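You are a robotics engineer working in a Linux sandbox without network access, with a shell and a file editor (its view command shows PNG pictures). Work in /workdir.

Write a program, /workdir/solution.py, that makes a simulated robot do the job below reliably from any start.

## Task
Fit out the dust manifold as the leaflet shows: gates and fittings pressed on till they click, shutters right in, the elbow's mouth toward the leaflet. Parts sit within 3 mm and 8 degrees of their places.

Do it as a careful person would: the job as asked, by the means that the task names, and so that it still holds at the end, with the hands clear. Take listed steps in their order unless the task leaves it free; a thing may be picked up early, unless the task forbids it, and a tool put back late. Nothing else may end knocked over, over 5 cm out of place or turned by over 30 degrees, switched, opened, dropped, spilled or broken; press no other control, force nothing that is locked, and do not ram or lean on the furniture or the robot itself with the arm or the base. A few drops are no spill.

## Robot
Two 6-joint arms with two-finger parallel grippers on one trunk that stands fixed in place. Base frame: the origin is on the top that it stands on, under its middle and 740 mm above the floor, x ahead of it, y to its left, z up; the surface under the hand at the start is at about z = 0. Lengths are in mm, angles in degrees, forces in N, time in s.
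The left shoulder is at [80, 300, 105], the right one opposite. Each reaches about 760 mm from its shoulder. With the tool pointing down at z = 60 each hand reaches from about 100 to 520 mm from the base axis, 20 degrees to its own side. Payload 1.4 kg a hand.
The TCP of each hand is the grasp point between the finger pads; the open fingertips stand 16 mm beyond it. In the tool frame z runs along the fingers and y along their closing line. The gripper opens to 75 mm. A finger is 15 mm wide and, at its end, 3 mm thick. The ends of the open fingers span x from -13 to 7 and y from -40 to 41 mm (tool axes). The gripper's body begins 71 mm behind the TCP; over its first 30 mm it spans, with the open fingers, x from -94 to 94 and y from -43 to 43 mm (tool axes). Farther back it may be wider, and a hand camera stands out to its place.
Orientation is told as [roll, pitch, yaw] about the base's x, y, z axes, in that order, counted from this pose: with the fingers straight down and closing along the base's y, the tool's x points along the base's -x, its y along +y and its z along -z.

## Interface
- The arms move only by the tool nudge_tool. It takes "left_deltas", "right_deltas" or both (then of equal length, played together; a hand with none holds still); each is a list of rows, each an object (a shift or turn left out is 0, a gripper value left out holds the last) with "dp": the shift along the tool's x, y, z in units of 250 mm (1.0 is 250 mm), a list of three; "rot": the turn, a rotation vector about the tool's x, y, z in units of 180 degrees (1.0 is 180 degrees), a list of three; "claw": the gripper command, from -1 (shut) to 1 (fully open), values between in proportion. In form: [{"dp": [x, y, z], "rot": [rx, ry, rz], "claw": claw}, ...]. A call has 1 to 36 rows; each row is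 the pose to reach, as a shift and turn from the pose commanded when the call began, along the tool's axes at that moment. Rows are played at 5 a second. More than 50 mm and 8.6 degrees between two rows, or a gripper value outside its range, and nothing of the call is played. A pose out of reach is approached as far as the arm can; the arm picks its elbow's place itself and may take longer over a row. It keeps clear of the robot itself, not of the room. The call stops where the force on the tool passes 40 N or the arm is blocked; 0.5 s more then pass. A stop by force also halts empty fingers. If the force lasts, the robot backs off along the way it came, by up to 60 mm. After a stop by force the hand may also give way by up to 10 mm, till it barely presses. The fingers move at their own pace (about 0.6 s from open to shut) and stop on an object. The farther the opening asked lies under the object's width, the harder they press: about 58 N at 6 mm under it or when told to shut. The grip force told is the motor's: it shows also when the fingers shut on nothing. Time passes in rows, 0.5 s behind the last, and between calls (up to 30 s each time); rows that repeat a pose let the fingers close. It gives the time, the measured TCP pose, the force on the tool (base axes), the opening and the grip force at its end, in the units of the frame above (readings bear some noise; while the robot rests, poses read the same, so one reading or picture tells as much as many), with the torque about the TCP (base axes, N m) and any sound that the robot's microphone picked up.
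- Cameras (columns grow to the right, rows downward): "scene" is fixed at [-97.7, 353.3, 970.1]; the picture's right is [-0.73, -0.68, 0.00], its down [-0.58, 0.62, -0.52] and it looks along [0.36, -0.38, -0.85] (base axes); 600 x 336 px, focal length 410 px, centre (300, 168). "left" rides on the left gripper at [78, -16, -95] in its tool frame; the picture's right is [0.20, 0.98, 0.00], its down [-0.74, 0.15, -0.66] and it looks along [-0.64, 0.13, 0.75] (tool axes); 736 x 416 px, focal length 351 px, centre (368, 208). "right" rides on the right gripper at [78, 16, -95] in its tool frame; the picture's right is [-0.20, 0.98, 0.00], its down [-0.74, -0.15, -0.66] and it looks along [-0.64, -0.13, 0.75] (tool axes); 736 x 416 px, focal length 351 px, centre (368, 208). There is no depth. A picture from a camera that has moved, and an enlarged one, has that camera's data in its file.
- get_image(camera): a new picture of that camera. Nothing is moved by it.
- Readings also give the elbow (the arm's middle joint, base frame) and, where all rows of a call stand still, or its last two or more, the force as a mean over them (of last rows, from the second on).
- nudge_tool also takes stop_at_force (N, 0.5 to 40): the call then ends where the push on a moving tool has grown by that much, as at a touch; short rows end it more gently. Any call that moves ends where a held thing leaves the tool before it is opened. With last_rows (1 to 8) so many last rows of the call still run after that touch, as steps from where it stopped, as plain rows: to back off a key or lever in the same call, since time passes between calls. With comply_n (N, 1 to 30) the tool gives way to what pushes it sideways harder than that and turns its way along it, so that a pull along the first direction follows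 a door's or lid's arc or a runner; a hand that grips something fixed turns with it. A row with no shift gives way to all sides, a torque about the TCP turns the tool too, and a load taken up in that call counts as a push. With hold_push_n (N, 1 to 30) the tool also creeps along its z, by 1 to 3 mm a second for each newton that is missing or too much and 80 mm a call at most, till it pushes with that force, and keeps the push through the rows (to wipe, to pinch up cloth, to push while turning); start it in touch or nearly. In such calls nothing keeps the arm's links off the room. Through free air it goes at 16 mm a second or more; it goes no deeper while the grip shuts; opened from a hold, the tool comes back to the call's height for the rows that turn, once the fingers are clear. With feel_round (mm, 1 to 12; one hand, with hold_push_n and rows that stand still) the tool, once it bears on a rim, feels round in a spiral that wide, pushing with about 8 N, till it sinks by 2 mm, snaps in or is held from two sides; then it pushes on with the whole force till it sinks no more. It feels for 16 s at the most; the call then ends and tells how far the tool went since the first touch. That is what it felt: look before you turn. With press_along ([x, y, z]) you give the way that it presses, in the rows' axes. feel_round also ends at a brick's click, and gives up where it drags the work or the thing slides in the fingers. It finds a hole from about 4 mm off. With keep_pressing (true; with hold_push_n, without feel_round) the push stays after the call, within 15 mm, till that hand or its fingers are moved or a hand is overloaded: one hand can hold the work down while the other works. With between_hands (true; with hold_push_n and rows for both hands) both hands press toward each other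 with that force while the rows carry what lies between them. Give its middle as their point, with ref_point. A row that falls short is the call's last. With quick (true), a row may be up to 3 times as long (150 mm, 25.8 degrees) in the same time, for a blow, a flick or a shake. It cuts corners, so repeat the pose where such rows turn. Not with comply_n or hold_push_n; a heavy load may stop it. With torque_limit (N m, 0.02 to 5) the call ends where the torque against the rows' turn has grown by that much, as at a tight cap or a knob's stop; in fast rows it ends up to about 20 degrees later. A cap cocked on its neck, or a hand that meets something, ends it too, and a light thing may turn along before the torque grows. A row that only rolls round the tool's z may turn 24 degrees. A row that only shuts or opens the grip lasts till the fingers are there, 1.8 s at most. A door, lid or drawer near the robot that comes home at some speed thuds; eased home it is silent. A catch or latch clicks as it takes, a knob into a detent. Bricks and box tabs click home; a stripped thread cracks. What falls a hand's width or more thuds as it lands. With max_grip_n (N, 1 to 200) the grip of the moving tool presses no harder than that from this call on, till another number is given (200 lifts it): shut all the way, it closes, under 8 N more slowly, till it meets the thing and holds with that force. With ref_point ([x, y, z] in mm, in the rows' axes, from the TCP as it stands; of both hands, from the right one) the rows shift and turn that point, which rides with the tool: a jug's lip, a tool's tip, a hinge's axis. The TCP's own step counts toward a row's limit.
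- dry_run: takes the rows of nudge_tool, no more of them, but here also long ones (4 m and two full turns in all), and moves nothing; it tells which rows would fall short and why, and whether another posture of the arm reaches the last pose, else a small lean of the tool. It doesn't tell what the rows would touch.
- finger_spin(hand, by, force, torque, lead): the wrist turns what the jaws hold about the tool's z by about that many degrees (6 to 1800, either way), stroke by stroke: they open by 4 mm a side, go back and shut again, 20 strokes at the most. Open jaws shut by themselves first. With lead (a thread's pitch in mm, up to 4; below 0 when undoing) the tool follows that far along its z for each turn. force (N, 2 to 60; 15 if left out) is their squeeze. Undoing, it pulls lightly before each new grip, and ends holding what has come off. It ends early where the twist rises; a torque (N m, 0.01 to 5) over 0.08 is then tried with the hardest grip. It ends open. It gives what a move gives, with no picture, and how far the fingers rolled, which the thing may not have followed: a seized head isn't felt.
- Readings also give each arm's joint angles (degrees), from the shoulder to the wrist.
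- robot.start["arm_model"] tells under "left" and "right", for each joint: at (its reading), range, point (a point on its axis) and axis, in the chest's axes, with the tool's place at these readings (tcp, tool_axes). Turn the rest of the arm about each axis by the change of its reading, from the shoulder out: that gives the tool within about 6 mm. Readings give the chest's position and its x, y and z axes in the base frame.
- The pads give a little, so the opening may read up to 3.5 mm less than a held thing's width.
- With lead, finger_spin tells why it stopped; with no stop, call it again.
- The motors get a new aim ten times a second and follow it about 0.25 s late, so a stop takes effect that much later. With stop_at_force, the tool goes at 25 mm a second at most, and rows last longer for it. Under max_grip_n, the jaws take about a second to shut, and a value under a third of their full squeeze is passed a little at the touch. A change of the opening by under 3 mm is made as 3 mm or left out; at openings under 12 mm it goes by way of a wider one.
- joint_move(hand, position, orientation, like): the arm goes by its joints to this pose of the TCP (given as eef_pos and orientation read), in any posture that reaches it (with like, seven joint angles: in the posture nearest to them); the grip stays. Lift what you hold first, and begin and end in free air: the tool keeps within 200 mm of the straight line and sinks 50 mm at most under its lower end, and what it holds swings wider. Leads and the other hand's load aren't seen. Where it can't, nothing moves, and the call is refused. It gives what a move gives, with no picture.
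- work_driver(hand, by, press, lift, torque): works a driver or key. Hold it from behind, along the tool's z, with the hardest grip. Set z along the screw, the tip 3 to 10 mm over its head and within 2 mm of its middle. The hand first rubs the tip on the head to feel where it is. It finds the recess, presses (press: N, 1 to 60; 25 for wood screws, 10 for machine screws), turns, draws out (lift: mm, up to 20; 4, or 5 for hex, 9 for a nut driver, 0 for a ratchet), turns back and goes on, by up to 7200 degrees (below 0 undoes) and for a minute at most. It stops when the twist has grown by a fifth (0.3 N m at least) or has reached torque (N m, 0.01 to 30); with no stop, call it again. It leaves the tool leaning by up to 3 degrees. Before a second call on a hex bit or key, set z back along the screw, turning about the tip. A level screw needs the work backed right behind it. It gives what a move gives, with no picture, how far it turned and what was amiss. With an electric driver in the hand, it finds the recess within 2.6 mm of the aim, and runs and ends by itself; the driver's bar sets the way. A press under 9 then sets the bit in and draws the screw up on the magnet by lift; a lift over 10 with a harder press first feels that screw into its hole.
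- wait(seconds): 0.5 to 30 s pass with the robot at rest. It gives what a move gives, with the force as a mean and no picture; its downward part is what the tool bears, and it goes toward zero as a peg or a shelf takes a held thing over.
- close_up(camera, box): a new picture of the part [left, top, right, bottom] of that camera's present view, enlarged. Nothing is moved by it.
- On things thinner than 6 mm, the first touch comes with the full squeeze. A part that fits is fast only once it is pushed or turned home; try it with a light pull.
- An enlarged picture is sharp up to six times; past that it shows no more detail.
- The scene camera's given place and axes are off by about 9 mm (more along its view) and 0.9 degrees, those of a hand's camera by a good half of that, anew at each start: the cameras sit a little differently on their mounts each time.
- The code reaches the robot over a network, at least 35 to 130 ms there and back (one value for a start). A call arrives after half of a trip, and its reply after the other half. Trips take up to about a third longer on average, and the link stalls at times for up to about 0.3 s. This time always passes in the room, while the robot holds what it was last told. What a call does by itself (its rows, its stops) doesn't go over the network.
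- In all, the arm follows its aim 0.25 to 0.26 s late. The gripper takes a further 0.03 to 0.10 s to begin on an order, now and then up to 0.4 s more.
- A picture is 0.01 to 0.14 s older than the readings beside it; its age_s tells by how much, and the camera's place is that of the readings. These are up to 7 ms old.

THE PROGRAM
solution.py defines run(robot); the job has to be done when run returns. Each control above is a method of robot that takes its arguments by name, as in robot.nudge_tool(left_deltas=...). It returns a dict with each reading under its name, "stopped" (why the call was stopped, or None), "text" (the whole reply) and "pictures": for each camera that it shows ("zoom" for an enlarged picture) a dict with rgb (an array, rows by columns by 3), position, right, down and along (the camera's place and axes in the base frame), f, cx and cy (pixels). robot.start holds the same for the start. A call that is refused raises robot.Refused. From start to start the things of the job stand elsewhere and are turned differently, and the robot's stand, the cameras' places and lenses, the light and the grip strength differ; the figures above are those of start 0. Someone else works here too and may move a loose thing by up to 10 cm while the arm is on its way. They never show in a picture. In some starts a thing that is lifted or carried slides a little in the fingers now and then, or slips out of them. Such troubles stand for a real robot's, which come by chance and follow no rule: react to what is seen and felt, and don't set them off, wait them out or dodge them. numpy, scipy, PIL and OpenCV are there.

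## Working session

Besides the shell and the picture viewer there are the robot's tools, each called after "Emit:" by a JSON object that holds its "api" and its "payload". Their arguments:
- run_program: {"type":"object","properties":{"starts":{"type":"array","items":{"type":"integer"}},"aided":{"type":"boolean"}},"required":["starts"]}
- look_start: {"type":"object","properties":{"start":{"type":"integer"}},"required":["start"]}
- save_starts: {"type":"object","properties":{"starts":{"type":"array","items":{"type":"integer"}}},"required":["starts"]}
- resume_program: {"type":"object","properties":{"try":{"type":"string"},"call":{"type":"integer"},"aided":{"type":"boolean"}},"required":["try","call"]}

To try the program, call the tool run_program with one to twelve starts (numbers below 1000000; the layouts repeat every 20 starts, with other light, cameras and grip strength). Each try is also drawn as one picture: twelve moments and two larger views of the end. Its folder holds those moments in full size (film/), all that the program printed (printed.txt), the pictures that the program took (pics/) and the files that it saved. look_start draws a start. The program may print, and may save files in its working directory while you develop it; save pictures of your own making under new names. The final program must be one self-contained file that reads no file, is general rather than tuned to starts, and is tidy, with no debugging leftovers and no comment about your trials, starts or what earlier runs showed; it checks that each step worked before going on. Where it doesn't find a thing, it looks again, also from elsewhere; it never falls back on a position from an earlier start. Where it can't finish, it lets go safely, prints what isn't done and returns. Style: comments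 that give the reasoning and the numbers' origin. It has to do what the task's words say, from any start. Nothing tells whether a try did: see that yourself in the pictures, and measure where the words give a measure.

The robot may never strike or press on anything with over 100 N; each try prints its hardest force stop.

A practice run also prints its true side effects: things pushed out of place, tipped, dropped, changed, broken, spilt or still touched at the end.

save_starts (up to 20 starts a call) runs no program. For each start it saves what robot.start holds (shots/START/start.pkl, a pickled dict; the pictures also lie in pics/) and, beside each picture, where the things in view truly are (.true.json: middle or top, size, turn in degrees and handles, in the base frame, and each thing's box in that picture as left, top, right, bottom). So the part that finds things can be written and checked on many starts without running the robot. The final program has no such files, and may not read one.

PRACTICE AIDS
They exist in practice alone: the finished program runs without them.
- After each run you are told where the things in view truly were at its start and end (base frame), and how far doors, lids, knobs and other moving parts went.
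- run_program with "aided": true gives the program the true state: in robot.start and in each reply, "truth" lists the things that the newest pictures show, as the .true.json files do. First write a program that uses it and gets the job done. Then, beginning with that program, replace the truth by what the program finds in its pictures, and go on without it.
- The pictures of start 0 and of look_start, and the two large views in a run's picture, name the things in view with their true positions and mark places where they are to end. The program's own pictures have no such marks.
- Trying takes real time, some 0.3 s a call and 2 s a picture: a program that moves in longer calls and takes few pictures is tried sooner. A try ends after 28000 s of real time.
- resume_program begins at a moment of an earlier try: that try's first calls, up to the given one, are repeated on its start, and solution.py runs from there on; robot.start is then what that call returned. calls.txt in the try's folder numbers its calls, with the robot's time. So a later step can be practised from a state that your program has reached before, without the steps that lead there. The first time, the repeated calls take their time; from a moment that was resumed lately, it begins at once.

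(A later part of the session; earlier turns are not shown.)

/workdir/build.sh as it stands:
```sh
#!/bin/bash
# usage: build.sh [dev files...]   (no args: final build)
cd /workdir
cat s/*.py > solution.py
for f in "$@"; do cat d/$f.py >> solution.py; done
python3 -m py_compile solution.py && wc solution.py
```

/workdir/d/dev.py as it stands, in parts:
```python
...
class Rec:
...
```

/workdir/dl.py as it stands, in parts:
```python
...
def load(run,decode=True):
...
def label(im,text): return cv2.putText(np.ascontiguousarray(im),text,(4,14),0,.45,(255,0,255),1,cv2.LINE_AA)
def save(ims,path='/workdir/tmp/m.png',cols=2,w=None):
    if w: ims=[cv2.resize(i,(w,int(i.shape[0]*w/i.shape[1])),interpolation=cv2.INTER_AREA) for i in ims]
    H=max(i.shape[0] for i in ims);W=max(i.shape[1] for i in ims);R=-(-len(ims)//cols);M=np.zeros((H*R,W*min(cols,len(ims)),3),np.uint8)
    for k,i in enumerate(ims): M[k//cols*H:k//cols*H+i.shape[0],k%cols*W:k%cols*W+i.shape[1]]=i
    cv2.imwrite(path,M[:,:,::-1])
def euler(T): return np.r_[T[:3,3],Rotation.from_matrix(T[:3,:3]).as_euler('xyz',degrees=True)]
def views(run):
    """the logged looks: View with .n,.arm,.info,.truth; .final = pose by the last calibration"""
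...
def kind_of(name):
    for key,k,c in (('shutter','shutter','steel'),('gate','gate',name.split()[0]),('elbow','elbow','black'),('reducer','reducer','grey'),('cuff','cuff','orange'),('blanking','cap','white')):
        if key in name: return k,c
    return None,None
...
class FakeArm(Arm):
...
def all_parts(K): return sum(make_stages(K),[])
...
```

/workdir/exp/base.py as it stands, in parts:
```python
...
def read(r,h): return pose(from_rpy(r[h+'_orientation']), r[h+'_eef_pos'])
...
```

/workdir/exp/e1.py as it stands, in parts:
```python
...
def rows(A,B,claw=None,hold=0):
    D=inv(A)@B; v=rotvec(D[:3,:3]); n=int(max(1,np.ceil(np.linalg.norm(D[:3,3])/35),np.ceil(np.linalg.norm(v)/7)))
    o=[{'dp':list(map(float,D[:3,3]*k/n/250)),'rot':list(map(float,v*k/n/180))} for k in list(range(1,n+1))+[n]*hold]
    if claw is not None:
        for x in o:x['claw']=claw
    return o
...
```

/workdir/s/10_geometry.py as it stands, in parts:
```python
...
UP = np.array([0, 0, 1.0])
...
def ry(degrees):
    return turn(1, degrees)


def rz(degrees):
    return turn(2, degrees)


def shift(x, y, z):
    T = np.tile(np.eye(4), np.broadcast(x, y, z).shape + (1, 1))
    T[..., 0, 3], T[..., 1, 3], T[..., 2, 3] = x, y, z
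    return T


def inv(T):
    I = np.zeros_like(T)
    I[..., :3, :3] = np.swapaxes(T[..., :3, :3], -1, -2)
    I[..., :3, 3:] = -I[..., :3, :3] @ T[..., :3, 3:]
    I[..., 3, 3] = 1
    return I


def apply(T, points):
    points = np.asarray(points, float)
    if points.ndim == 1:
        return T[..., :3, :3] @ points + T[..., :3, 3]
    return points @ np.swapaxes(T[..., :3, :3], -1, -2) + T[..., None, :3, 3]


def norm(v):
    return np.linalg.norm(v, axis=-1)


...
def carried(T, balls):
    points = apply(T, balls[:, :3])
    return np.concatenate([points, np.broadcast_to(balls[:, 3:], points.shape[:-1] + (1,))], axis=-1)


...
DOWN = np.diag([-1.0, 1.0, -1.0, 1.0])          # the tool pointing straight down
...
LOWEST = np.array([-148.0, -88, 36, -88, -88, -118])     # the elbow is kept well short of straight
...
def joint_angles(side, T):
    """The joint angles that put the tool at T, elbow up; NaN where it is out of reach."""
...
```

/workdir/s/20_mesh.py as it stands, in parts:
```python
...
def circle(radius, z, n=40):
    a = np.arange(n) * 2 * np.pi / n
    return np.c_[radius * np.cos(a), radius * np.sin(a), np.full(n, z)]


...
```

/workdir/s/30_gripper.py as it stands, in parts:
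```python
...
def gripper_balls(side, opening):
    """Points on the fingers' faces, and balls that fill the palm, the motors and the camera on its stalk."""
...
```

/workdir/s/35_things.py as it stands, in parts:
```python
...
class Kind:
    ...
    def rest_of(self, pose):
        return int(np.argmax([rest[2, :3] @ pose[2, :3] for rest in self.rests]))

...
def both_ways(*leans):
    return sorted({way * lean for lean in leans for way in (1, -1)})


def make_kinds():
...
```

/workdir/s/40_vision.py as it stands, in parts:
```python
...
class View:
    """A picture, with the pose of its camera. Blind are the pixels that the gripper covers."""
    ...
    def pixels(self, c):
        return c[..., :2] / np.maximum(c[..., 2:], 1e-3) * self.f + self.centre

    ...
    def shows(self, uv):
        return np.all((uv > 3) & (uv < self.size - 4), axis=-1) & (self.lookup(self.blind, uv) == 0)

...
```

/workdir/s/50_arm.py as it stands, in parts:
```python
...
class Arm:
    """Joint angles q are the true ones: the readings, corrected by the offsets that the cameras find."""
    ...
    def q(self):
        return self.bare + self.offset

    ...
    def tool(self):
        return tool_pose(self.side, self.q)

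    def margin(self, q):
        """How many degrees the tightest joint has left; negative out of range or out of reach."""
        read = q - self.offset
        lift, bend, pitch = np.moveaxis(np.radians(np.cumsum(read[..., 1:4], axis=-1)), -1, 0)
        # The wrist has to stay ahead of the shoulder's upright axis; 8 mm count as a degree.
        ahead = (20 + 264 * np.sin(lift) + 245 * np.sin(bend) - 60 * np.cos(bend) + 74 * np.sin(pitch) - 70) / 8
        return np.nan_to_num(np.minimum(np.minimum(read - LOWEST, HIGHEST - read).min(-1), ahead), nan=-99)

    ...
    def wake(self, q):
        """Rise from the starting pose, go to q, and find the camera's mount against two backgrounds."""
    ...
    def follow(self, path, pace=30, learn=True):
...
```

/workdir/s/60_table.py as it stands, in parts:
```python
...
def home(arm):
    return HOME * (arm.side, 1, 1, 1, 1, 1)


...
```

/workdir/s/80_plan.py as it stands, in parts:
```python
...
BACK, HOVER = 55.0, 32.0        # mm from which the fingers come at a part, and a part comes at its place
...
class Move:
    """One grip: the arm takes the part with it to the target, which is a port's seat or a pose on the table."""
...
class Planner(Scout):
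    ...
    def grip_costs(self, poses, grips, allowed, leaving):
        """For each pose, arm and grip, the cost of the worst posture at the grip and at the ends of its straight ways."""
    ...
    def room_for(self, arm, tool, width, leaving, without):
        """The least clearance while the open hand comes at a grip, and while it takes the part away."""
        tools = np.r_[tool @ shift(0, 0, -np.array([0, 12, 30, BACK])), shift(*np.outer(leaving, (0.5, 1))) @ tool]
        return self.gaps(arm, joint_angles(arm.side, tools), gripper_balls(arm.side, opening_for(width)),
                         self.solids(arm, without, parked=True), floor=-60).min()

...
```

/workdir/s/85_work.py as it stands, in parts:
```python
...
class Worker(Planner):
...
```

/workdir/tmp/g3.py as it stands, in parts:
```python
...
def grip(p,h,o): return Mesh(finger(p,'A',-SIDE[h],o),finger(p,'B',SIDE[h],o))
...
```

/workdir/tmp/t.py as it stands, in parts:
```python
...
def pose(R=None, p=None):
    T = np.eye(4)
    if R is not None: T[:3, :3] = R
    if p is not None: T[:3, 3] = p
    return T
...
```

```bash
cd /workdir; export OMP_NUM_THREADS=1 OPENBLAS_NUM_THREADS=1; cat >> dl.py <<'E'
def restore_at(st,K):
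    arms=[FakeArm(1),FakeArm(-1)];S=Worker(arms,all_parts(K))
    for a,s in zip(arms,st['arms']):
        vars(a).update(s);a.part=None if s['held'] is None else S.parts[s['held']];a.lens=View(dict(f=s['f'],cx=368,cy=208,rgb=np.zeros((416,736,3),np.uint8)),np.eye(4))
    for p,s in zip(S.parts,st['parts']):
        vars(p).update(s)
        if p.move: m=Move.__new__(Move);vars(m).update(p.move,part=p,arm=arms[p.move['arm']]);p.move=m
    S.calibration.values,S.calibration.mounts,S.calibration.sightings,S.leaflet=st['values'],st['mounts'],st['sightings'],st['leaflet'];S.random.bit_generator.state=st['random']
    return S
def states(run): return [e[2]['state'] for e in load(run,False) if e[1]=='note:checkpoint']
E
cat > tmp/t51.py <<'E'
exec(open('/workdir/dl.py').read())
K=make_kinds()
run,idx=sys.argv[1],int(sys.argv[2])
S=restore_at(states(run)[2],K)
p=S.parts[idx];k=p.kind;rest=k.rest_of(p.pose)
print(p,euler(p.pose),rest,[a.offset for a in S.arms])
c=S.grip_costs(p.pose[None],k.grip,k.over_table[rest],HOVER*UP)[0].reshape(2,-1)
for a,arm in enumerate(S.arms):
    for i in range(len(k.grip)):
        T=p.pose@k.grip[i];q=joint_angles(arm.side,T)
        if arm.margin(q)>-12: print(arm.name,i,k.width[i],k.lean[i],'tooltilt',round(np.degrees(np.arccos(-T[2,2]))),q.round(),round(float(arm.margin(q)),1),k.over_table[rest][i],c[a,i].round(1),round(S.room_for(arm,T,k.width[i],HOVER*UP,[p]),1))
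E
python3 tmp/t51.py 019_start10 4; python3 tmp/t51.py 019_start16 9; sed -n 140,190p s/10_geometry.py
```

```text
steel shutter [ 104.42 -220.65   -4.58    1.2     0.09   27.81] 0 [array([ 1.61,  0.41,  0.06,  4.25, -2.01, -8.18]), array([ 0.98,  0.28, -0.08,  1.9 , -1.16, -5.51])]
left 0 25.6 -40 tooltilt 40 [-68.  55.  63.  58. -40.  98.] 11.7 True 1.5 -11.0
left 1 25.6 -32 tooltilt 32 [-70.  55.  59.  62. -32. 100.] 10.3 True 1.4 -10.9
left 2 25.6 -22 tooltilt 22 [-73.  56.  53.  68. -22. 102.] 8.2 True 1.6 -13.7
left 3 25.6 -12 tooltilt 12 [-76.  58.  44.  76. -12. 104.] 5.7 True inf -30.3
left 16 25.6 22 tooltilt 22 [-82.  65.  28.  81. -21. -69.] -8.2 True inf nan
left 17 25.6 30 tooltilt 30 [-79.  58.  42.  72. -29. -71.] 5.5 True inf -17.8
left 18 25.6 37 tooltilt 37 [-77.  55.  49.  66. -36. -72.] 13.1 True inf -8.6
left 19 25.6 45 tooltilt 45 [-74.  53.  56.  60. -44. -73.] 19.7 True 1.4 -8.7
left 33 12.0 22 tooltilt 21 [-85.  51.  56.  55.   8.  22.] 19.5 True 1.2 -24.9
left 35 12.0 30 tooltilt 29 [-87.  42.  72.  39.  11.  22.] 36.3 True 1.1 -21.2
left 37 12.0 37 tooltilt 36 [-88.  37.  84.  26.  14.  21.] 48.1 True 1.1 -22.7
left 39 12.0 45 tooltilt 44 [-89.  32.  96.  12.  18.  20.] 46.6 True 1.1 -23.2
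right 0 25.6 -40 tooltilt 40 [ 39.  18. 131.  70.   8.  -8.] 19.9 True 1.4 -11.0
right 1 25.6 -32 tooltilt 32 [ 40.  10. 135.  67.   8. -10.] 18.5 True 1.3 -10.9
right 2 25.6 -22 tooltilt 22 [ 42.  -2. 140.  63.   6. -12.] 15.6 True 1.2 -10.6
right 3 25.6 -12 tooltilt 12 [ 44. -14. 145.  61.   4. -15.] 12.4 True 1.2 -10.2
right 4 25.6 0 tooltilt 1 [ 48. -29. 150.  58.   1. -20.] 8.2 True 1.4 -9.5
right 5 25.6 12 tooltilt 12 [ 55. -45. 155.  59.  -4. -27.] 3.9 True inf -22.6
right 6 25.6 22 tooltilt 22 [ 66. -57. 158.  61. -13. -37.] 0.6 True inf -31.6
right 7 25.6 30 tooltilt 30 [ 82. -64. 159.  66. -23. -51.] -1.5 True inf -35.5
right 8 25.6 37 tooltilt 37 [103. -64. 160.  72. -35. -72.] -2.6 True inf -45.4
right 9 25.6 45 tooltilt 45 [ 130.  -53.  162.   82.  -44. -108.] -2.6 True inf -54.2
right 12 25.6 -22 tooltilt 22 [144. -51. 164.  77. -20.  62.] -2.1 True inf -56.2
right 13 25.6 -12 tooltilt 12 [112. -60. 161.  77. -12.  95.] -2.8 True inf -55.5
right 20 12.0 -40 tooltilt 39 [ 95.  13. 137.  66. -14.  19.] 17.6 True 1.3 -51.2
right 21 12.0 -40 tooltilt 41 [-22.  -3. 157.  60.  25. -32.] 7.5 True 1.4 -24.1
right 22 12.0 -32 tooltilt 31 [ 93.   4. 141.  64. -13.  22.] 15.7 True 1.2 -39.3
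right 23 12.0 -32 tooltilt 33 [-17. -15. 158.  62.  23. -40.] 6.0 True 1.5 -27.2
right 24 12.0 -22 tooltilt 21 [ 89.  -8. 144.  62. -10.  27.] 13.0 True 1.2 -22.0
right 25 12.0 -22 tooltilt 23 [ -8. -29. 158.  65.  19. -52.] 4.2 True 1.8 -32.0
right 26 12.0 -12 tooltilt 11 [ 84. -20. 148.  61.  -6.  33.] 10.1 True 1.3 -22.9
right 27 12.0 -12 tooltilt 13 [  6. -40. 158.  67.  12. -68.] 2.6 True inf -33.5
right 28 12.0 0 tooltilt 1 [ 75. -33. 152.  60.   1.  43.] 6.6 True 1.5 -21.2
right 29 12.0 0 tooltilt 1 [ 30. -45. 156.  69.   1. -92.] 1.8 True inf -35.2
right 30 12.0 12 tooltilt 13 [ 60. -44. 154.  62.  11.  58.] 3.6 True inf -29.7
right 31 12.0 12 tooltilt 11 [  53.  -40.  153.   72.  -10. -116.] 2.9 True inf -34.9
right 32 12.0 22 tooltilt 23 [ 41. -47. 155.  66.  23.  75.] 2.1 True inf -33.3
right 33 12.0 22 tooltilt 21 [  68.  -31.  150.   75.  -16. -132.] -9.0 True inf -25.1
right 34 12.0 30 tooltilt 31 [ 25. -44. 156.  70.  31.  94.] 1.8 True inf -34.2
right 36 12.0 37 tooltilt 38 [ 11. -38. 156.  75.  36. 111.] 1.5 True inf -33.7
grey reducer [ 673.21 -558.29   27.05  179.79   75.86  113.24] 1 [array([ 4.1 ,  1.41, -1.06,  4.39, -0.19,  1.4 ]), array([ 4.3 , -0.  , -0.88, -5.64, -1.46,  2.43])]
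right 266 49 -150 tooltilt 104 [-12.  78.  66. -74. -43.  34.] 20.1 False inf -60.4
right 267 49 -150 tooltilt 106 [-11.  85.  54. -76. -53.  22.] 17.7 False inf -68.8
right 268 49 -150 tooltilt 104 [-10.  92.  40. -74. -63.  10.] 4.5 False inf -62.5
right 271 49 -150 tooltilt 48 [-14.  65.  50.  24. -28. 125.] -4.2 False inf -30.4
right 272 49 -135 tooltilt 118 [-13.  91.  55. -89. -32.  42.] 4.3 False inf -90.9
right 277 49 -135 tooltilt 35 [-17.  71.  29.  48. -14. 124.] -6.2 True inf nan
# ---------------------------------------------------------------------------------------------
# The arms' links. Lengths and ranges are those of robot.start["arm_model"]; side is 1 for the
# left arm and -1 for the right, and the six angles count the same way on both.

DOWN = np.diag([-1.0, 1.0, -1.0, 1.0])          # the tool pointing straight down
JOINT_AXES = (2, 1, 1, 1, 0, 2)
LOWEST = np.array([-148.0, -88, 36, -88, -88, -118])     # the elbow is kept well short of straight
HIGHEST = np.array([148.0, 118, 175, 88, 88, 118])


def links(side, q):
    """The frames behind each of the six joints, and the tool's."""
    q = np.moveaxis(np.asarray(q, float), -1, 0)
    base = shift(60, 300 * side, 105) @ rz(q[0])
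    upper = base @ shift(20, 0, 0) @ ry(q[1])
    fore = upper @ shift(0, 0, 264) @ ry(q[2] - 90)
    wrist = fore @ shift(245, 0, 60) @ ry(q[3] - 90)
    knuckle = wrist @ shift(0, 0, -74) @ rx(q[4])
    hand = knuckle @ rz(q[5])
    return base, upper, fore, wrist, knuckle, hand, hand @ DOWN @ shift(44, 0, 166.3)


def tool_pose(side, q):
    return links(side, q)[-1]


def joint_angles(side, T):
    """The joint angles that put the tool at T, elbow up; NaN where it is out of reach."""
    w = apply(T, (-44, 0, -166.3)) - (60, 300 * side, 105)
    swing = heading(w)
    M = rz(-swing) @ T @ DOWN
    pitch = np.arctan2(M[..., 0, 2], M[..., 2, 2])
    r, z = np.hypot(w[..., 0], w[..., 1]) - 20 + 74 * np.sin(pitch), w[..., 2] + 74 * np.cos(pitch)
    upper, fore = 264.0, np.hypot(245, 60)
    cosine = (r * r + z * z - upper ** 2 - fore ** 2) / (2 * upper * fore)
    bend = np.arccos(np.where(np.abs(cosine) <= 1, cosine, np.nan))
    lift = np.arctan2(r, z) - np.arctan2(fore * np.sin(bend), upper + fore * np.cos(bend))
    elbow = bend + np.arctan2(60, 245)
    rest = [lift, elbow, pitch + np.pi - lift - elbow, np.arcsin(np.clip(-M[..., 1, 2], -1, 1)),
            np.arctan2(M[..., 1, 0], M[..., 1, 1])]
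    return np.stack([swing] + [np.degrees(a) for a in rest], axis=-1)


def jacobian(side, q, point):
    """Shift (mm) and turn (degrees) of a point that rides on the tool, per degree of each joint."""
    frames = links(side, q)
    axes = np.array([frame[:3, k] for frame, k in zip(frames, JOINT_AXES)])
    arms = np.array([point - frame[:3, 3] for frame in frames[:6]])
    return np.r_[np.radians(np.cross(axes, arms)).T, axes.T]
```

```bash
cd /workdir; export OMP_NUM_THREADS=1 OPENBLAS_NUM_THREADS=1; cat > tmp/t52.py <<'E'
exec(open('/workdir/dl.py').read())
V=views(sys.argv[1]);P=np.array(eval(sys.argv[2]),float);ims=[]
for v in V:
    c=apply(inv(v.pose),P)
    if c[2]>50 and v.shows(v.pixels(c[None]))[0] and v.phase!='cal' and v.image.shape[1]==736:
        im=np.clip(v.image,0,255).astype(np.uint8).copy();u=v.pixels(c);cv2.circle(im,tuple(np.round(u).astype(int).tolist()),3,(255,0,255),-1)
        ims.append((norm(c),label(im[::-1,::-1],f'{v.n} {v.arm}')))
ims=[i for _,i in sorted(ims,key=lambda t:t[0])][:4]
save(ims)
E
python3 tmp/t52.py 019_start10 "(104,-220,10)"; ls shots/10/pics
```

```text
000_left.json
000_left.png
000_left.true.json
000_right.json
000_right.png
000_right.true.json
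000_scene.json
000_scene.png
000_scene.true.json
```

View /workdir/tmp/m.png

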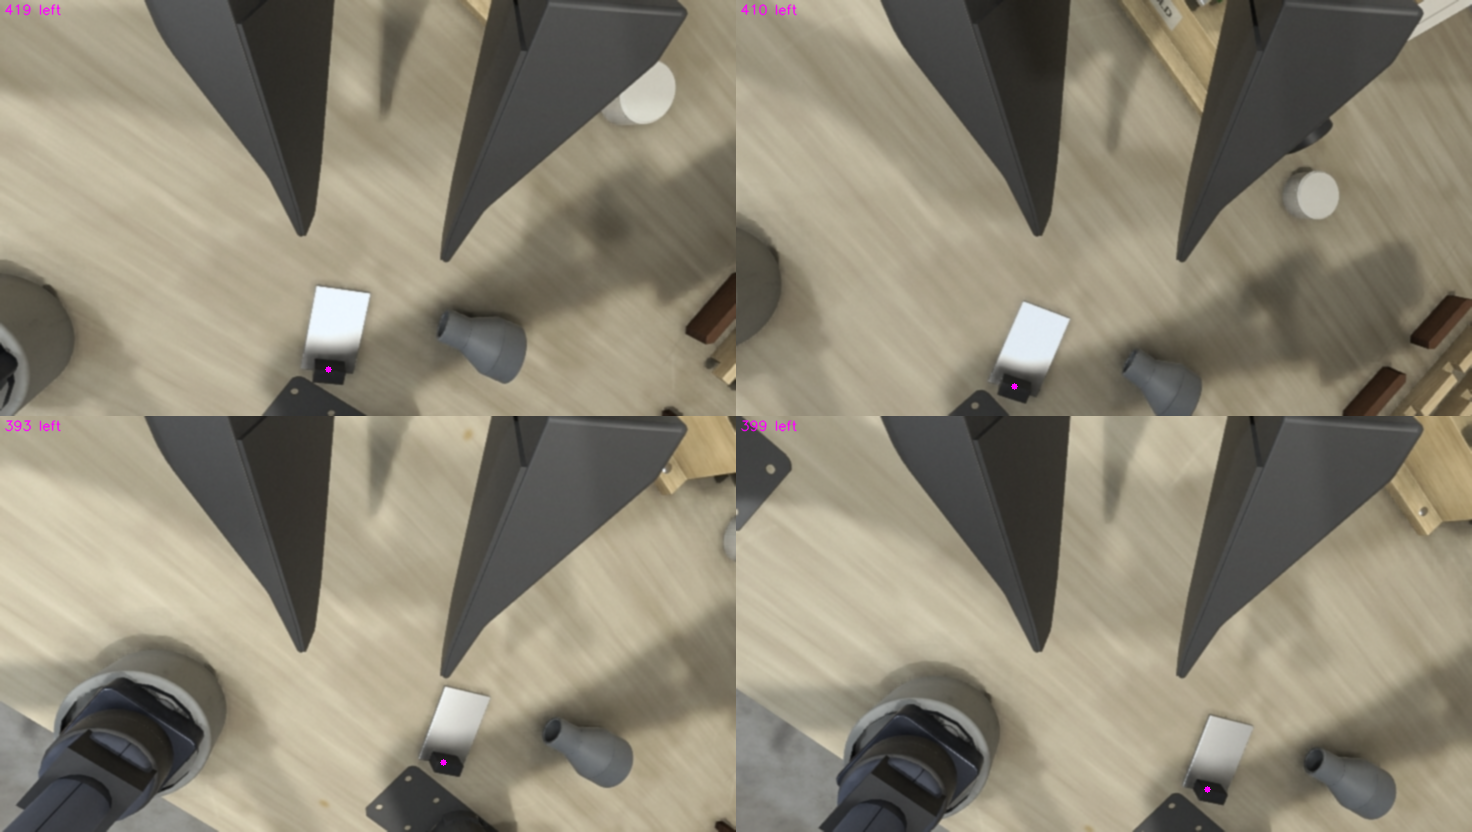

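```bash
cd /workdir; export OMP_NUM_THREADS=1 OPENBLAS_NUM_THREADS=1; cat > tmp/t53.py <<'E'
exec(open('/workdir/dl.py').read())
for d in sorted(glob.glob('runs/01[389]_start*')):
    run=os.path.basename(d)
    try: L=load(run,False)
    except Exception as e: continue
    cal=[e[2] for e in L if e[1]=='note:calib']
    if not cal: continue
    M=cal[-1]['manifold'];lf=[t for e in L for t in e[3].get('truth',[]) if 'leaflet' in t['name']]
    g=[t for e in L for t in e[3].get('truth',[]) if 'gate' in t['name'] and t['name'].startswith('red blast') and t['centre'][2]>80 and t['centre'][2]<84]
    if g:
        N=shift(g[-1]['centre'][0],g[-1]['centre'][1]-135,0);print(run,euler(M)[[0,1,5]],euler(N)[:2],'stand',euler(N@inv(M))[[0,1,5]])
for s in range(20):
    T={}
    for c in ('scene','left','right'):
        J=json.load(open(f'/workdir/shots/{s}/pics/000_{c}.true.json'));J=J if isinstance(J,list) else J.get('things',J)
        for t in J: T[tuple(t['centre'])]=t
    P=[]
    for t in T.values():
        k=kind_of(t['name'])[0]
        if k:
            r=min(np.hypot(t['centre'][0]-60,t['centre'][1]-y) for y in(300,-300))
            if r>520 or r<150: P.append((k,t['centre'][:2],t.get('yaw'),round(r)))
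    print(s,sum(bool(kind_of(t['name'])[0]) for t in T.values()),P)
E
python3 tmp/t53.py; python3 -c "
import pickle;s=pickle.load(open('/workdir/shots/0/start.pkl','rb'))
for j in s['arm_model']['right']['joints'] if 'joints' in s['arm_model']['right'] else s['arm_model']['right'].items(): print(j)"
```

```text
018_start1 [471.72 -52.83  -0.25] [470. -50.] stand [-1.94  0.8   0.25]
018_start2 [476.23  46.54  -0.62] [470.  50.] stand [-5.7  -1.69  0.62]
018_start3 [432.23  -4.55  -0.95] [420.   0.] stand [-12.24  -2.64   0.95]
018_start4 [422.24  -0.19   0.16] [420.   0.] stand [-2.23  1.4  -0.16]
018_start5 [380.98  11.98   2.04] [370.   0.] stand [-11.17   1.56  -2.04]
018_start6 [474.44  61.71   1.06] [470.  50.] stand [-5.5  -2.96 -1.06]
019_start0 [ 420.88 -105.47   -0.91] [ 420. -100.] stand [-2.49 -1.2   0.91]
019_start10 [459.35   8.9    1.07] [470.   0.] stand [10.56 -0.35 -1.07]
019_start11 [479.67  80.24   3.5 ] [470.  50.] stand [-13.68  -0.77  -3.5 ]
019_start12 [ 474.67 -151.92    0.14] [ 470. -150.] stand [-4.31  3.06 -0.14]
019_start13 [467.64 -98.64   0.01] [ 470. -100.] stand [ 2.38 -1.28 -0.01]
019_start14 [472.47 -94.69   0.63] [ 470. -100.] stand [-1.41 -0.15 -0.63]
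019_start15 [466.49  57.78   1.08] [470.  50.] stand [ 2.5   1.05 -1.08]
019_start16 [ 493.12 -223.94    3.6 ] [ 470. -250.] stand [-8.08  4.47 -3.6 ]
019_start17 [ 486.24 -138.16    1.66] [ 470. -150.] stand [-12.04   2.18  -1.66]
019_start7 [466.12 -65.36  -2.77] [470. -50.] stand [ 1.26 -7.21  2.77]
019_start8 [425.13 -89.18   1.44] [ 420. -100.] stand [-2.76 -0.17 -1.44]
019_start9 [466.9  -97.9    0.13] [ 470. -100.] stand [ 3.33 -1.01 -0.13]
0 12 [('gate', [181.0, -231.0], -157.0, 139), ('cuff', [575.0, 190.0], -176.0, 527)]
1 12 []
2 11 []
3 12 []
4 12 [('shutter', [164.0, 224.0], 10.0, 129), ('shutter', [161.0, -239.0], -101.0, 118)]
5 12 []
6 12 [('elbow', [585.0, 467.0], -129.0, 551)]
7 12 []
8 12 [('shutter', [126.0, 201.0], -179.0, 119), ('reducer', [166.0, -269.0], 39.0, 110)]
9 12 [('reducer', [584.0, -507.0], -76.0, 563)]
10 12 [('shutter', [146.0, -204.0], -63.0, 129)]
11 12 []
12 12 [('elbow', [564.0, 111.0], 9.0, 538), ('cap', [560.0, -495.0], -167.0, 537)]
13 11 [('cap', [578.0, -455.0], -109.0, 541)]
14 12 [('cap', [580.0, -397.0], -120.0, 529)]
15 11 []
16 12 [('reducer', [635.0, -623.0], -70.0, 660)]
17 12 []
18 12 [('elbow', [639.0, 335.0], -132.0, 580)]
19 11 []
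('at', [0.59, 25.89, 0.0, 73.72, 81.27, 89.11, 1.02])
('range', [[-148.0, 173.0], [-88.0, 118.0], [0.0, 0.0], [2.0, 175.0], [-88.0, 88.0], [2.0, 178.0], [-118.0, 118.0]])
('point', [[60.0, -300.0, -40.9], [80.0, -299.8, 0.0], [80.0, -299.8, 0.0], [195.2, -298.6, 237.5], [446.8, -296.0, 255.8], [485.2, -295.6, 181.2], [445.1, -295.5, 146.5]])
('axis', [[0.0, 0.0, 1.0], [-0.0104, 0.9999, 0.0], [0.0, 0.0, 0.0], [-0.0104, 0.9999, 0.0], [-0.0104, 0.9999, 0.0], [-0.9998, -0.0103, 0.0153], [-0.0154, 0.0154, -0.9998]])
('slides', [False, False, False, False, False, False, False])
('tcp', [399.1, -293.1, 16.2])
('tool_axes', [[-0.9999, 0.0075, 0.0156], [0.0077, 0.9999, 0.0153], [-0.0154, 0.0154, -0.9998]])
```

```bash
cd /workdir; export OMP_NUM_THREADS=1 OPENBLAS_NUM_THREADS=1; cat > tmp/t54.py <<'E'
exec(open('/workdir/dl.py').read())
K=make_kinds()
S=restore_at(states('019_start16')[2],K)
p=S.parts[9];k=p.kind;arm=S.arms[1];arm.offset=np.zeros(6)
P=shift(*p.pose[:2,3],0)@rz(113.24-180)@shift(0,0,k.rests[1][2,3])@ry(104)
print(euler(P),euler(p.pose),P[:3,2],p.pose[:3,2])
for name,centre,width in (('collar',(0,0,10),49),):
  out=[]
  for past in (6,3):
   for a in list(range(-40,41,10))+list(range(140,221,10)):
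    for lean in both_ways(*range(120,176,5)):
      for skew in (-20,-10,0,10,20):
        g=shift(*centre)@rz(a)@ry(-lean)@DOWN@rz(skew)@shift(1,0,past-16)
        T=P@g
        if T[2,2]>0: continue
        q=joint_angles(arm.side,T)
        if np.isnan(q).any() or abs(q[5])>116 or q[2]<20: continue
        b=carried(T,gripper_balls(-1,width+16));h=(b[:,2]-b[:,3]);
        out.append((q[2],past,a,lean,skew,round(np.degrees(np.arccos(-T[2,2]))),q.round(),h[b[:,3]==0].min().round(1),h[b[:,3]>0].min().round(1)))
  for o in sorted([o for o in out if o[-1]>4 and o[-2]>2],key=lambda o:-o[0])[:25]: print(o)
E
python3 tmp/t54.py
```

```text
[ 673.21 -558.29   28.61 -180.     76.    113.24] [ 673.21 -558.29   27.05  179.79   75.86  113.24] [ 0.38 -0.89 -0.24] [ 0.39 -0.89 -0.24]
(np.float64(59.94819603941188), 3, 40, 155, -20, 58, array([-20.,  56.,  60.,   9., -24., -44.]), np.float64(4.5), np.float64(12.9))
(np.float64(58.887479603052284), 6, 40, 155, -20, 58, array([-20.,  57.,  59.,  10., -24., -44.]), np.float64(2.9), np.float64(11.3))
(np.float64(56.40957157663077), 3, 40, 150, -20, 54, array([-21.,  57.,  56.,  14., -18., -44.]), np.float64(4.1), np.float64(22.8))
(np.float64(55.64990812150041), 3, 30, 160, -10, 59, array([-18.,  59.,  56.,  13., -32., -46.]), np.float64(5.5), np.float64(7.4))
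(np.float64(55.27927751592607), 6, 40, 150, -20, 54, array([-21.,  58.,  55.,  15., -18., -43.]), np.float64(2.4), np.float64(21.1))
(np.float64(54.608864022234876), 6, 30, 160, -10, 59, array([-18.,  59.,  55.,  13., -31., -46.]), np.float64(4.0), np.float64(5.9))
(np.float64(53.48087893988247), 3, 210, -145, 10, 47, array([-15.,  61.,  53.,  22., -21., 108.]), np.float64(2.3), np.float64(18.9))
(np.float64(52.37064175966421), 3, 10, 165, 20, 61, array([-16.,  61.,  52.,  16., -41., -59.]), np.float64(2.4), np.float64(7.8))
(np.float64(52.10142507772662), 3, 20, 160, 10, 57, array([-18.,  60.,  52.,  18., -34., -59.]), np.float64(2.3), np.float64(18.8))
(np.float64(51.65338872404092), 3, 40, 145, -20, 51, array([-23.,  59.,  52.,  19., -12., -43.]), np.float64(3.8), np.float64(32.5))
(np.float64(50.82290235581), 3, 30, 155, -10, 55, array([-19.,  60.,  51.,  19., -26., -47.]), np.float64(5.4), np.float64(18.7))
(np.float64(50.52081778925223), 3, 210, -140, 10, 43, array([-16.,  61.,  51.,  27., -16., 108.]), np.float64(3.1), np.float64(28.0))
(np.float64(49.67516386625576), 6, 30, 155, -10, 55, array([-19.,  61.,  50.,  20., -26., -47.]), np.float64(3.7), np.float64(17.0))
(np.float64(48.95507457724031), 3, 30, 150, 0, 51, array([-21.,  60.,  49.,  23., -21., -57.]), np.float64(2.1), np.float64(38.4))
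(np.float64(47.46834471767775), 3, 20, 160, 0, 57, array([-17.,  62.,  47.,  21., -34., -49.]), np.float64(6.3), np.float64(10.4))
(np.float64(46.651737086223505), 3, 30, 155, -20, 55, array([-19.,  62.,  47.,  22., -27., -37.]), np.float64(9.7), np.float64(11.8))
(np.float64(46.33535847785845), 6, 20, 160, 0, 57, array([-17.,  63.,  46.,  21., -34., -49.]), np.float64(4.7), np.float64(8.8))
(np.float64(46.22125658373565), 3, 210, -135, 10, 40, array([-17.,  62.,  46.,  33., -10., 109.]), np.float64(3.6), np.float64(36.9))
(np.float64(45.37271458322771), 6, 30, 155, -20, 55, array([-19.,  63.,  45.,  22., -27., -37.]), np.float64(8.0), np.float64(10.1))
(np.float64(45.182129931856096), 3, 40, 140, -20, 48, array([-24.,  61.,  45.,  25.,  -7., -43.]), np.float64(3.4), np.float64(42.0))
(np.float64(44.60964551994513), 3, 20, 155, 10, 53, array([-19.,  62.,  45.,  27., -29., -60.]), np.float64(2.9), np.float64(30.7))
(np.float64(44.319799371503024), 3, 30, 150, -10, 51, array([-20.,  62.,  44.,  26., -21., -47.]), np.float64(5.4), np.float64(29.9))
(np.float64(43.49056347379345), 3, 10, 160, 20, 56, array([-17.,  64.,  43.,  27., -37., -61.]), np.float64(3.1), np.float64(19.8))
(np.float64(42.978187821615904), 6, 30, 150, -10, 51, array([-21.,  63.,  43.,  27., -21., -47.]), np.float64(3.5), np.float64(28.0))
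(np.float64(41.03371305014743), 3, 200, -145, 10, 44, array([-14.,  67.,  41.,  34., -24., 113.]), np.float64(5.5), np.float64(20.3))
```

```bash
cd /workdir; cat d/dry.py
```

```text
def run(robot):
    robot = Rec(robot); t0 = _time.time()
    arms = [Arm(robot, n) for n in ('left', 'right')]
    for a in arms: a.wake(home(a))
    a = arms[0]; rng = np.random.default_rng(1)
    for k in range(700):
        if k % 2:
            q = np.r_[a.aim[:3], rng.uniform(-20, 86), rng.choice([-1, 1]) * rng.uniform(45, 86), rng.uniform(-116, 116)]
        else:
            while True:
                q = rng.uniform([-110, -70, 100, -10, -50, -116], [110, 50, 172, 86, 50, 116]); T = tool_pose(1, q)
                if 10 < T[2, 3] < 130 and norm(T[:2, 3] - (60, 300)) < 210 and T[2, 2] < -0.5: break
        path = np.linspace(a.aim, q, 25)[1:]
        steps = inv(tool_pose(1, a.aim)) @ tool_pose(1, path)
        rows = [{'dp': (T[:3, 3] / 250).tolist(), 'rot': (rotvec(T) / 180).tolist()} for T in steps]
        robot.note('path', path=path)
        try: r = robot.dry_run(left_deltas=rows)
        except robot.Refused as e: print('refused', e)
        if k < 8: print(q, r['text'][:700])
        if _time.time() - t0 > 420: break
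    print(k)
```

```bash
cd /workdir; cat > d/far.py <<'E'
def run(robot):
    global _robot
    _robot = robot = Rec(robot)
    arms = [Arm(robot, n) for n in ('left', 'right')]
    for a in arms: a.wake(home(a))
    a = arms[0]; LOWEST[2] = 14
    a.follow([np.array([45., 20, 60, 10, -20, -40])], learn=False)
    for e in (50, 42, 36, 32, 28, 25, 22, 19, 17, 25, 36):
        q = np.array([45., 45 + (50 - e) * 0.45, e, 20, -25, -45])
        try:
            a.follow([q], pace=15, learn=False)
            print(e, 'aim', a.aim, 'lag', a.lag, 'tcp', a.tool[:3, 3], 'F', a.force, robot.t)
        except Setback as s:
            print(e, s); break
E
./build.sh dev far
```

```text
  2044  14053 109388 solution.py
```

Emit:
{"api": "run_program", "payload": {"starts": [16], "aided": true}}

```text
start 16: the program ran to its end; ended at 32 s after 22 calls; force stops 0; side effects: none; picture: runs/020_start16/film.png
truly, at the start (base frame, mm): gate shutter middle [254.0, -187.0, 10.0], turned -96.0 degrees; gate shutter middle [250.0, -340.0, 10.0], turned -80.0 degrees; gate shutter middle [146.0, 18.0, 10.0], turned 95.0 degrees; gate shutter middle [267.0, -640.0, 10.0], turned 154.0 degrees; red blast gate middle [378.0, -280.0, 25.0], turned 168.0 degrees; black elbow middle [511.0, 126.0, 23.0], turned -64.0 degrees; yellow blast gate middle [388.0, -116.0, 25.0], turned 101.0 degrees; grey reducer middle [635.0, -623.0, 21.0], turned -70.0 degrees; green blast gate middle [270.0, -490.0, 25.0], turned -69.0 degrees; ribbed hose cuff middle [132.0, 141.0, 27.0], turned 61.0 degrees; blue blast gate middle [227.0, -106.0, 25.0], turned -69.0 degrees; blanking cap middle [55.0, -459.0, 12.0], turned 32.0 degrees; model slat middle [346.0, 409.0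, 5.0], turned 0.0 degrees; model slat middle [354.0, 456.0, 5.0], turned 0.0 degrees; model slat middle [342.0, 503.0, 5.0], turned 0.0 degrees; leaflet middle [656.0, -259.0, 133.0], turned -87.0 degrees
truly, at the end (base frame, mm): gate shutter middle [254.0, -187.0, 10.0], turned -96.0 degrees; gate shutter middle [250.0, -340.0, 10.0], turned -80.0 degrees; gate shutter middle [146.0, 18.0, 10.0], turned 95.0 degrees; gate shutter middle [267.0, -640.0, 10.0], turned 154.0 degrees; red blast gate middle [378.0, -280.0, 25.0], turned 168.0 degrees; black elbow middle [511.0, 126.0, 23.0], turned -64.0 degrees; yellow blast gate middle [388.0, -116.0, 25.0], turned 101.0 degrees; grey reducer middle [635.0, -623.0, 21.0], turned -70.0 degrees; green blast gate middle [270.0, -490.0, 25.0], turned -69.0 degrees; ribbed hose cuff middle [132.0, 141.0, 27.0], turned 61.0 degrees; blue blast gate middle [227.0, -106.0, 25.0], turned -69.0 degrees; blanking cap middle [55.0, -459.0, 12.0], turned 32.0 degrees; leaflet middle [599.0, 825.0, 133.0], turned -90.0 degrees; model slat middle [342.0, 503.0, 5.0], turned 0.0 degrees; model slat middle [354.0, 456.0, 5.0], turned 0.0 degrees; pointed infill middle [380.0, -746.0, 10.0], turned 0.0 degrees
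50 aim [ 44.55  46.35  48.8   20.9  -25.85 -45.8 ] lag [-0.24  1.56 -1.28  0.92 -0.66 -1.02] tcp [556.11 733.82 203.79] F [-2.8 -2.3 -2. ] 18.5
42 aim [ 45.45  49.98  40.8   20.9  -24.15 -45.8 ] lag [ 0.33  1.95 -1.78  1.23  0.64 -1.  ] tcp [566.22 747.03 228.12] F [-3.  -3.6 -0.8] 19.9
36 aim [ 45.45  52.7   34.8   20.9  -25.85 -45.8 ] lag [ 0.34  1.58 -0.82  1.09 -0.68 -0.78] tcp [574.89 754.7  248.14] F [-1.8 -0.5  0.7] 21.3
32 aim [ 45.45  54.5   30.8   20.9  -24.15 -45.8 ] lag [ 0.33  1.38 -0.41  0.71  0.63 -0.71] tcp [578.41 759.52 258.5 ] F [-2.9 -2.5 -1.6] 22.5
28 aim [ 45.45  56.31  26.8   19.1  -25.85 -45.8 ] lag [ 0.35  2.23 -1.88 -0.18 -0.64 -0.7 ] tcp [581.58 761.2  270.99] F [-2.4 -2.6 -1.2] 23.7
25 aim [ 45.45  57.66  23.8   20.9  -24.15 -45.8 ] lag [ 0.33  2.16 -2.07  1.74  0.75 -0.61] tcp [583.73 764.59 277.84] F [-1.6 -2.6 -0.1] 25.1
22 aim [ 45.45  59.01  20.8   20.9  -24.15 -45.8 ] lag [ 0.34  2.01 -1.9   1.61  0.34 -0.6 ] tcp [585.17 767.66 284.81] F [-2.3 -2.5  0. ] 26.3
19 aim [ 45.45  60.37  17.8   20.9  -25.85 -45.8 ] lag [ 0.33  2.29 -2.18  1.51 -0.67 -0.62] tcp [586.97 767.08 293.53] F [-0.6 -0.9  0.5] 27.5
17 aim [ 45.45  61.27  15.8   20.9  -24.15 -45.8 ] lag [ 0.31  0.52  0.57 -0.82  0.74 -0.71] tcp [587.82 769.06 289.28] F [-0.6 -0.5  0.6] 28.7
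25 aim [ 44.55  54.24  26.    19.1  -24.15 -45.8 ] lag [-0.25 -1.47 -0.39 -0.59  0.54 -0.69] tcp [584.73 764.27 266.46] F [-0.1 -0.2  0. ] 30.1
36 aim [ 45.45  49.3   37.    20.9  -25.85 -45.8 ] lag [ 0.28 -1.83  0.2  -0.59 -0.45 -0.5 ] tcp [572.23 752.67 229.92] F [3.  1.8 0.7] 31.5
```

```bash
cd /workdir; export OMP_NUM_THREADS=1 OPENBLAS_NUM_THREADS=1; cat > tmp/slips.py <<'E'
exec(open('/workdir/dl.py').read())
for d in sorted(glob.glob('runs/'+sys.argv[1])):
    run=os.path.basename(d)
    try: L=load(run,False)
    except Exception as e: continue
    part=None;t_grip=None;start=None
    for i,(n,name,kw,r) in enumerate(L):
        if name=='nudge_tool':
            side='left' if 'left_deltas' in kw else 'right';rows=kw[side+'_deltas']
            if rows[0].get('claw')==-1: t_grip=r['time_s'];start=np.array(r[side+'_eef_pos']);ng=n
            if r.get('stopped') and 'left the tool' in r['stopped']:
                lk=[e[2] for e in L[:i] if e[1]=='note:look'][-1]
                print(run,n,side,'held',lk['part'],'calls since grip',n-ng,'s',round(r['time_s']-t_grip,1),'from',start,'at',r[side+'_eef_pos'],r.get('heard'),r[side+'_grip_width'])
E
python3 tmp/slips.py '01[4-9]_start*'; grep -h "side effects" -r runs/01[89]_start*/*.txt | head
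```

```text
019_start13 609 right held grey reducer calls since grip 6 s 16.9 from [ 228.3 -526.1   22.4] at [251.7, 169.7, 207.8] thud 0.0
019_start15 613 right held steel shutter calls since grip 3 s 3.2 from [282.3 -74.4  24.1] at [283.8, -72.6, 126.4] None 0.0
019_start16 282 right held steel shutter calls since grip 16 s 27.5 from [ 293.7 -595.2   21.7] at [356.6, -294.7, 97.0] None 0.0
019_start16 544 right held steel shutter calls since grip 4 s 5.2 from [ 221.5 -337.2   22.8] at [267.5, -416.7, 126.0] thud 0.0
019_start17 264 right held None calls since grip 1 s 1.6 from [268.3   4.   27.6] at [271.7, 5.7, 67.8] None 0.0
019_start17 461 right held steel shutter calls since grip 4 s 6.3 from [ 188.  -405.3   22.8] at [296.9, -323.4, 129.4] thud 0.0
019_start17 834 right held black elbow calls since grip 4 s 5.2 from [335.4  85.8  19.4] at [420.9, 24.6, 138.2] None 0.0
```

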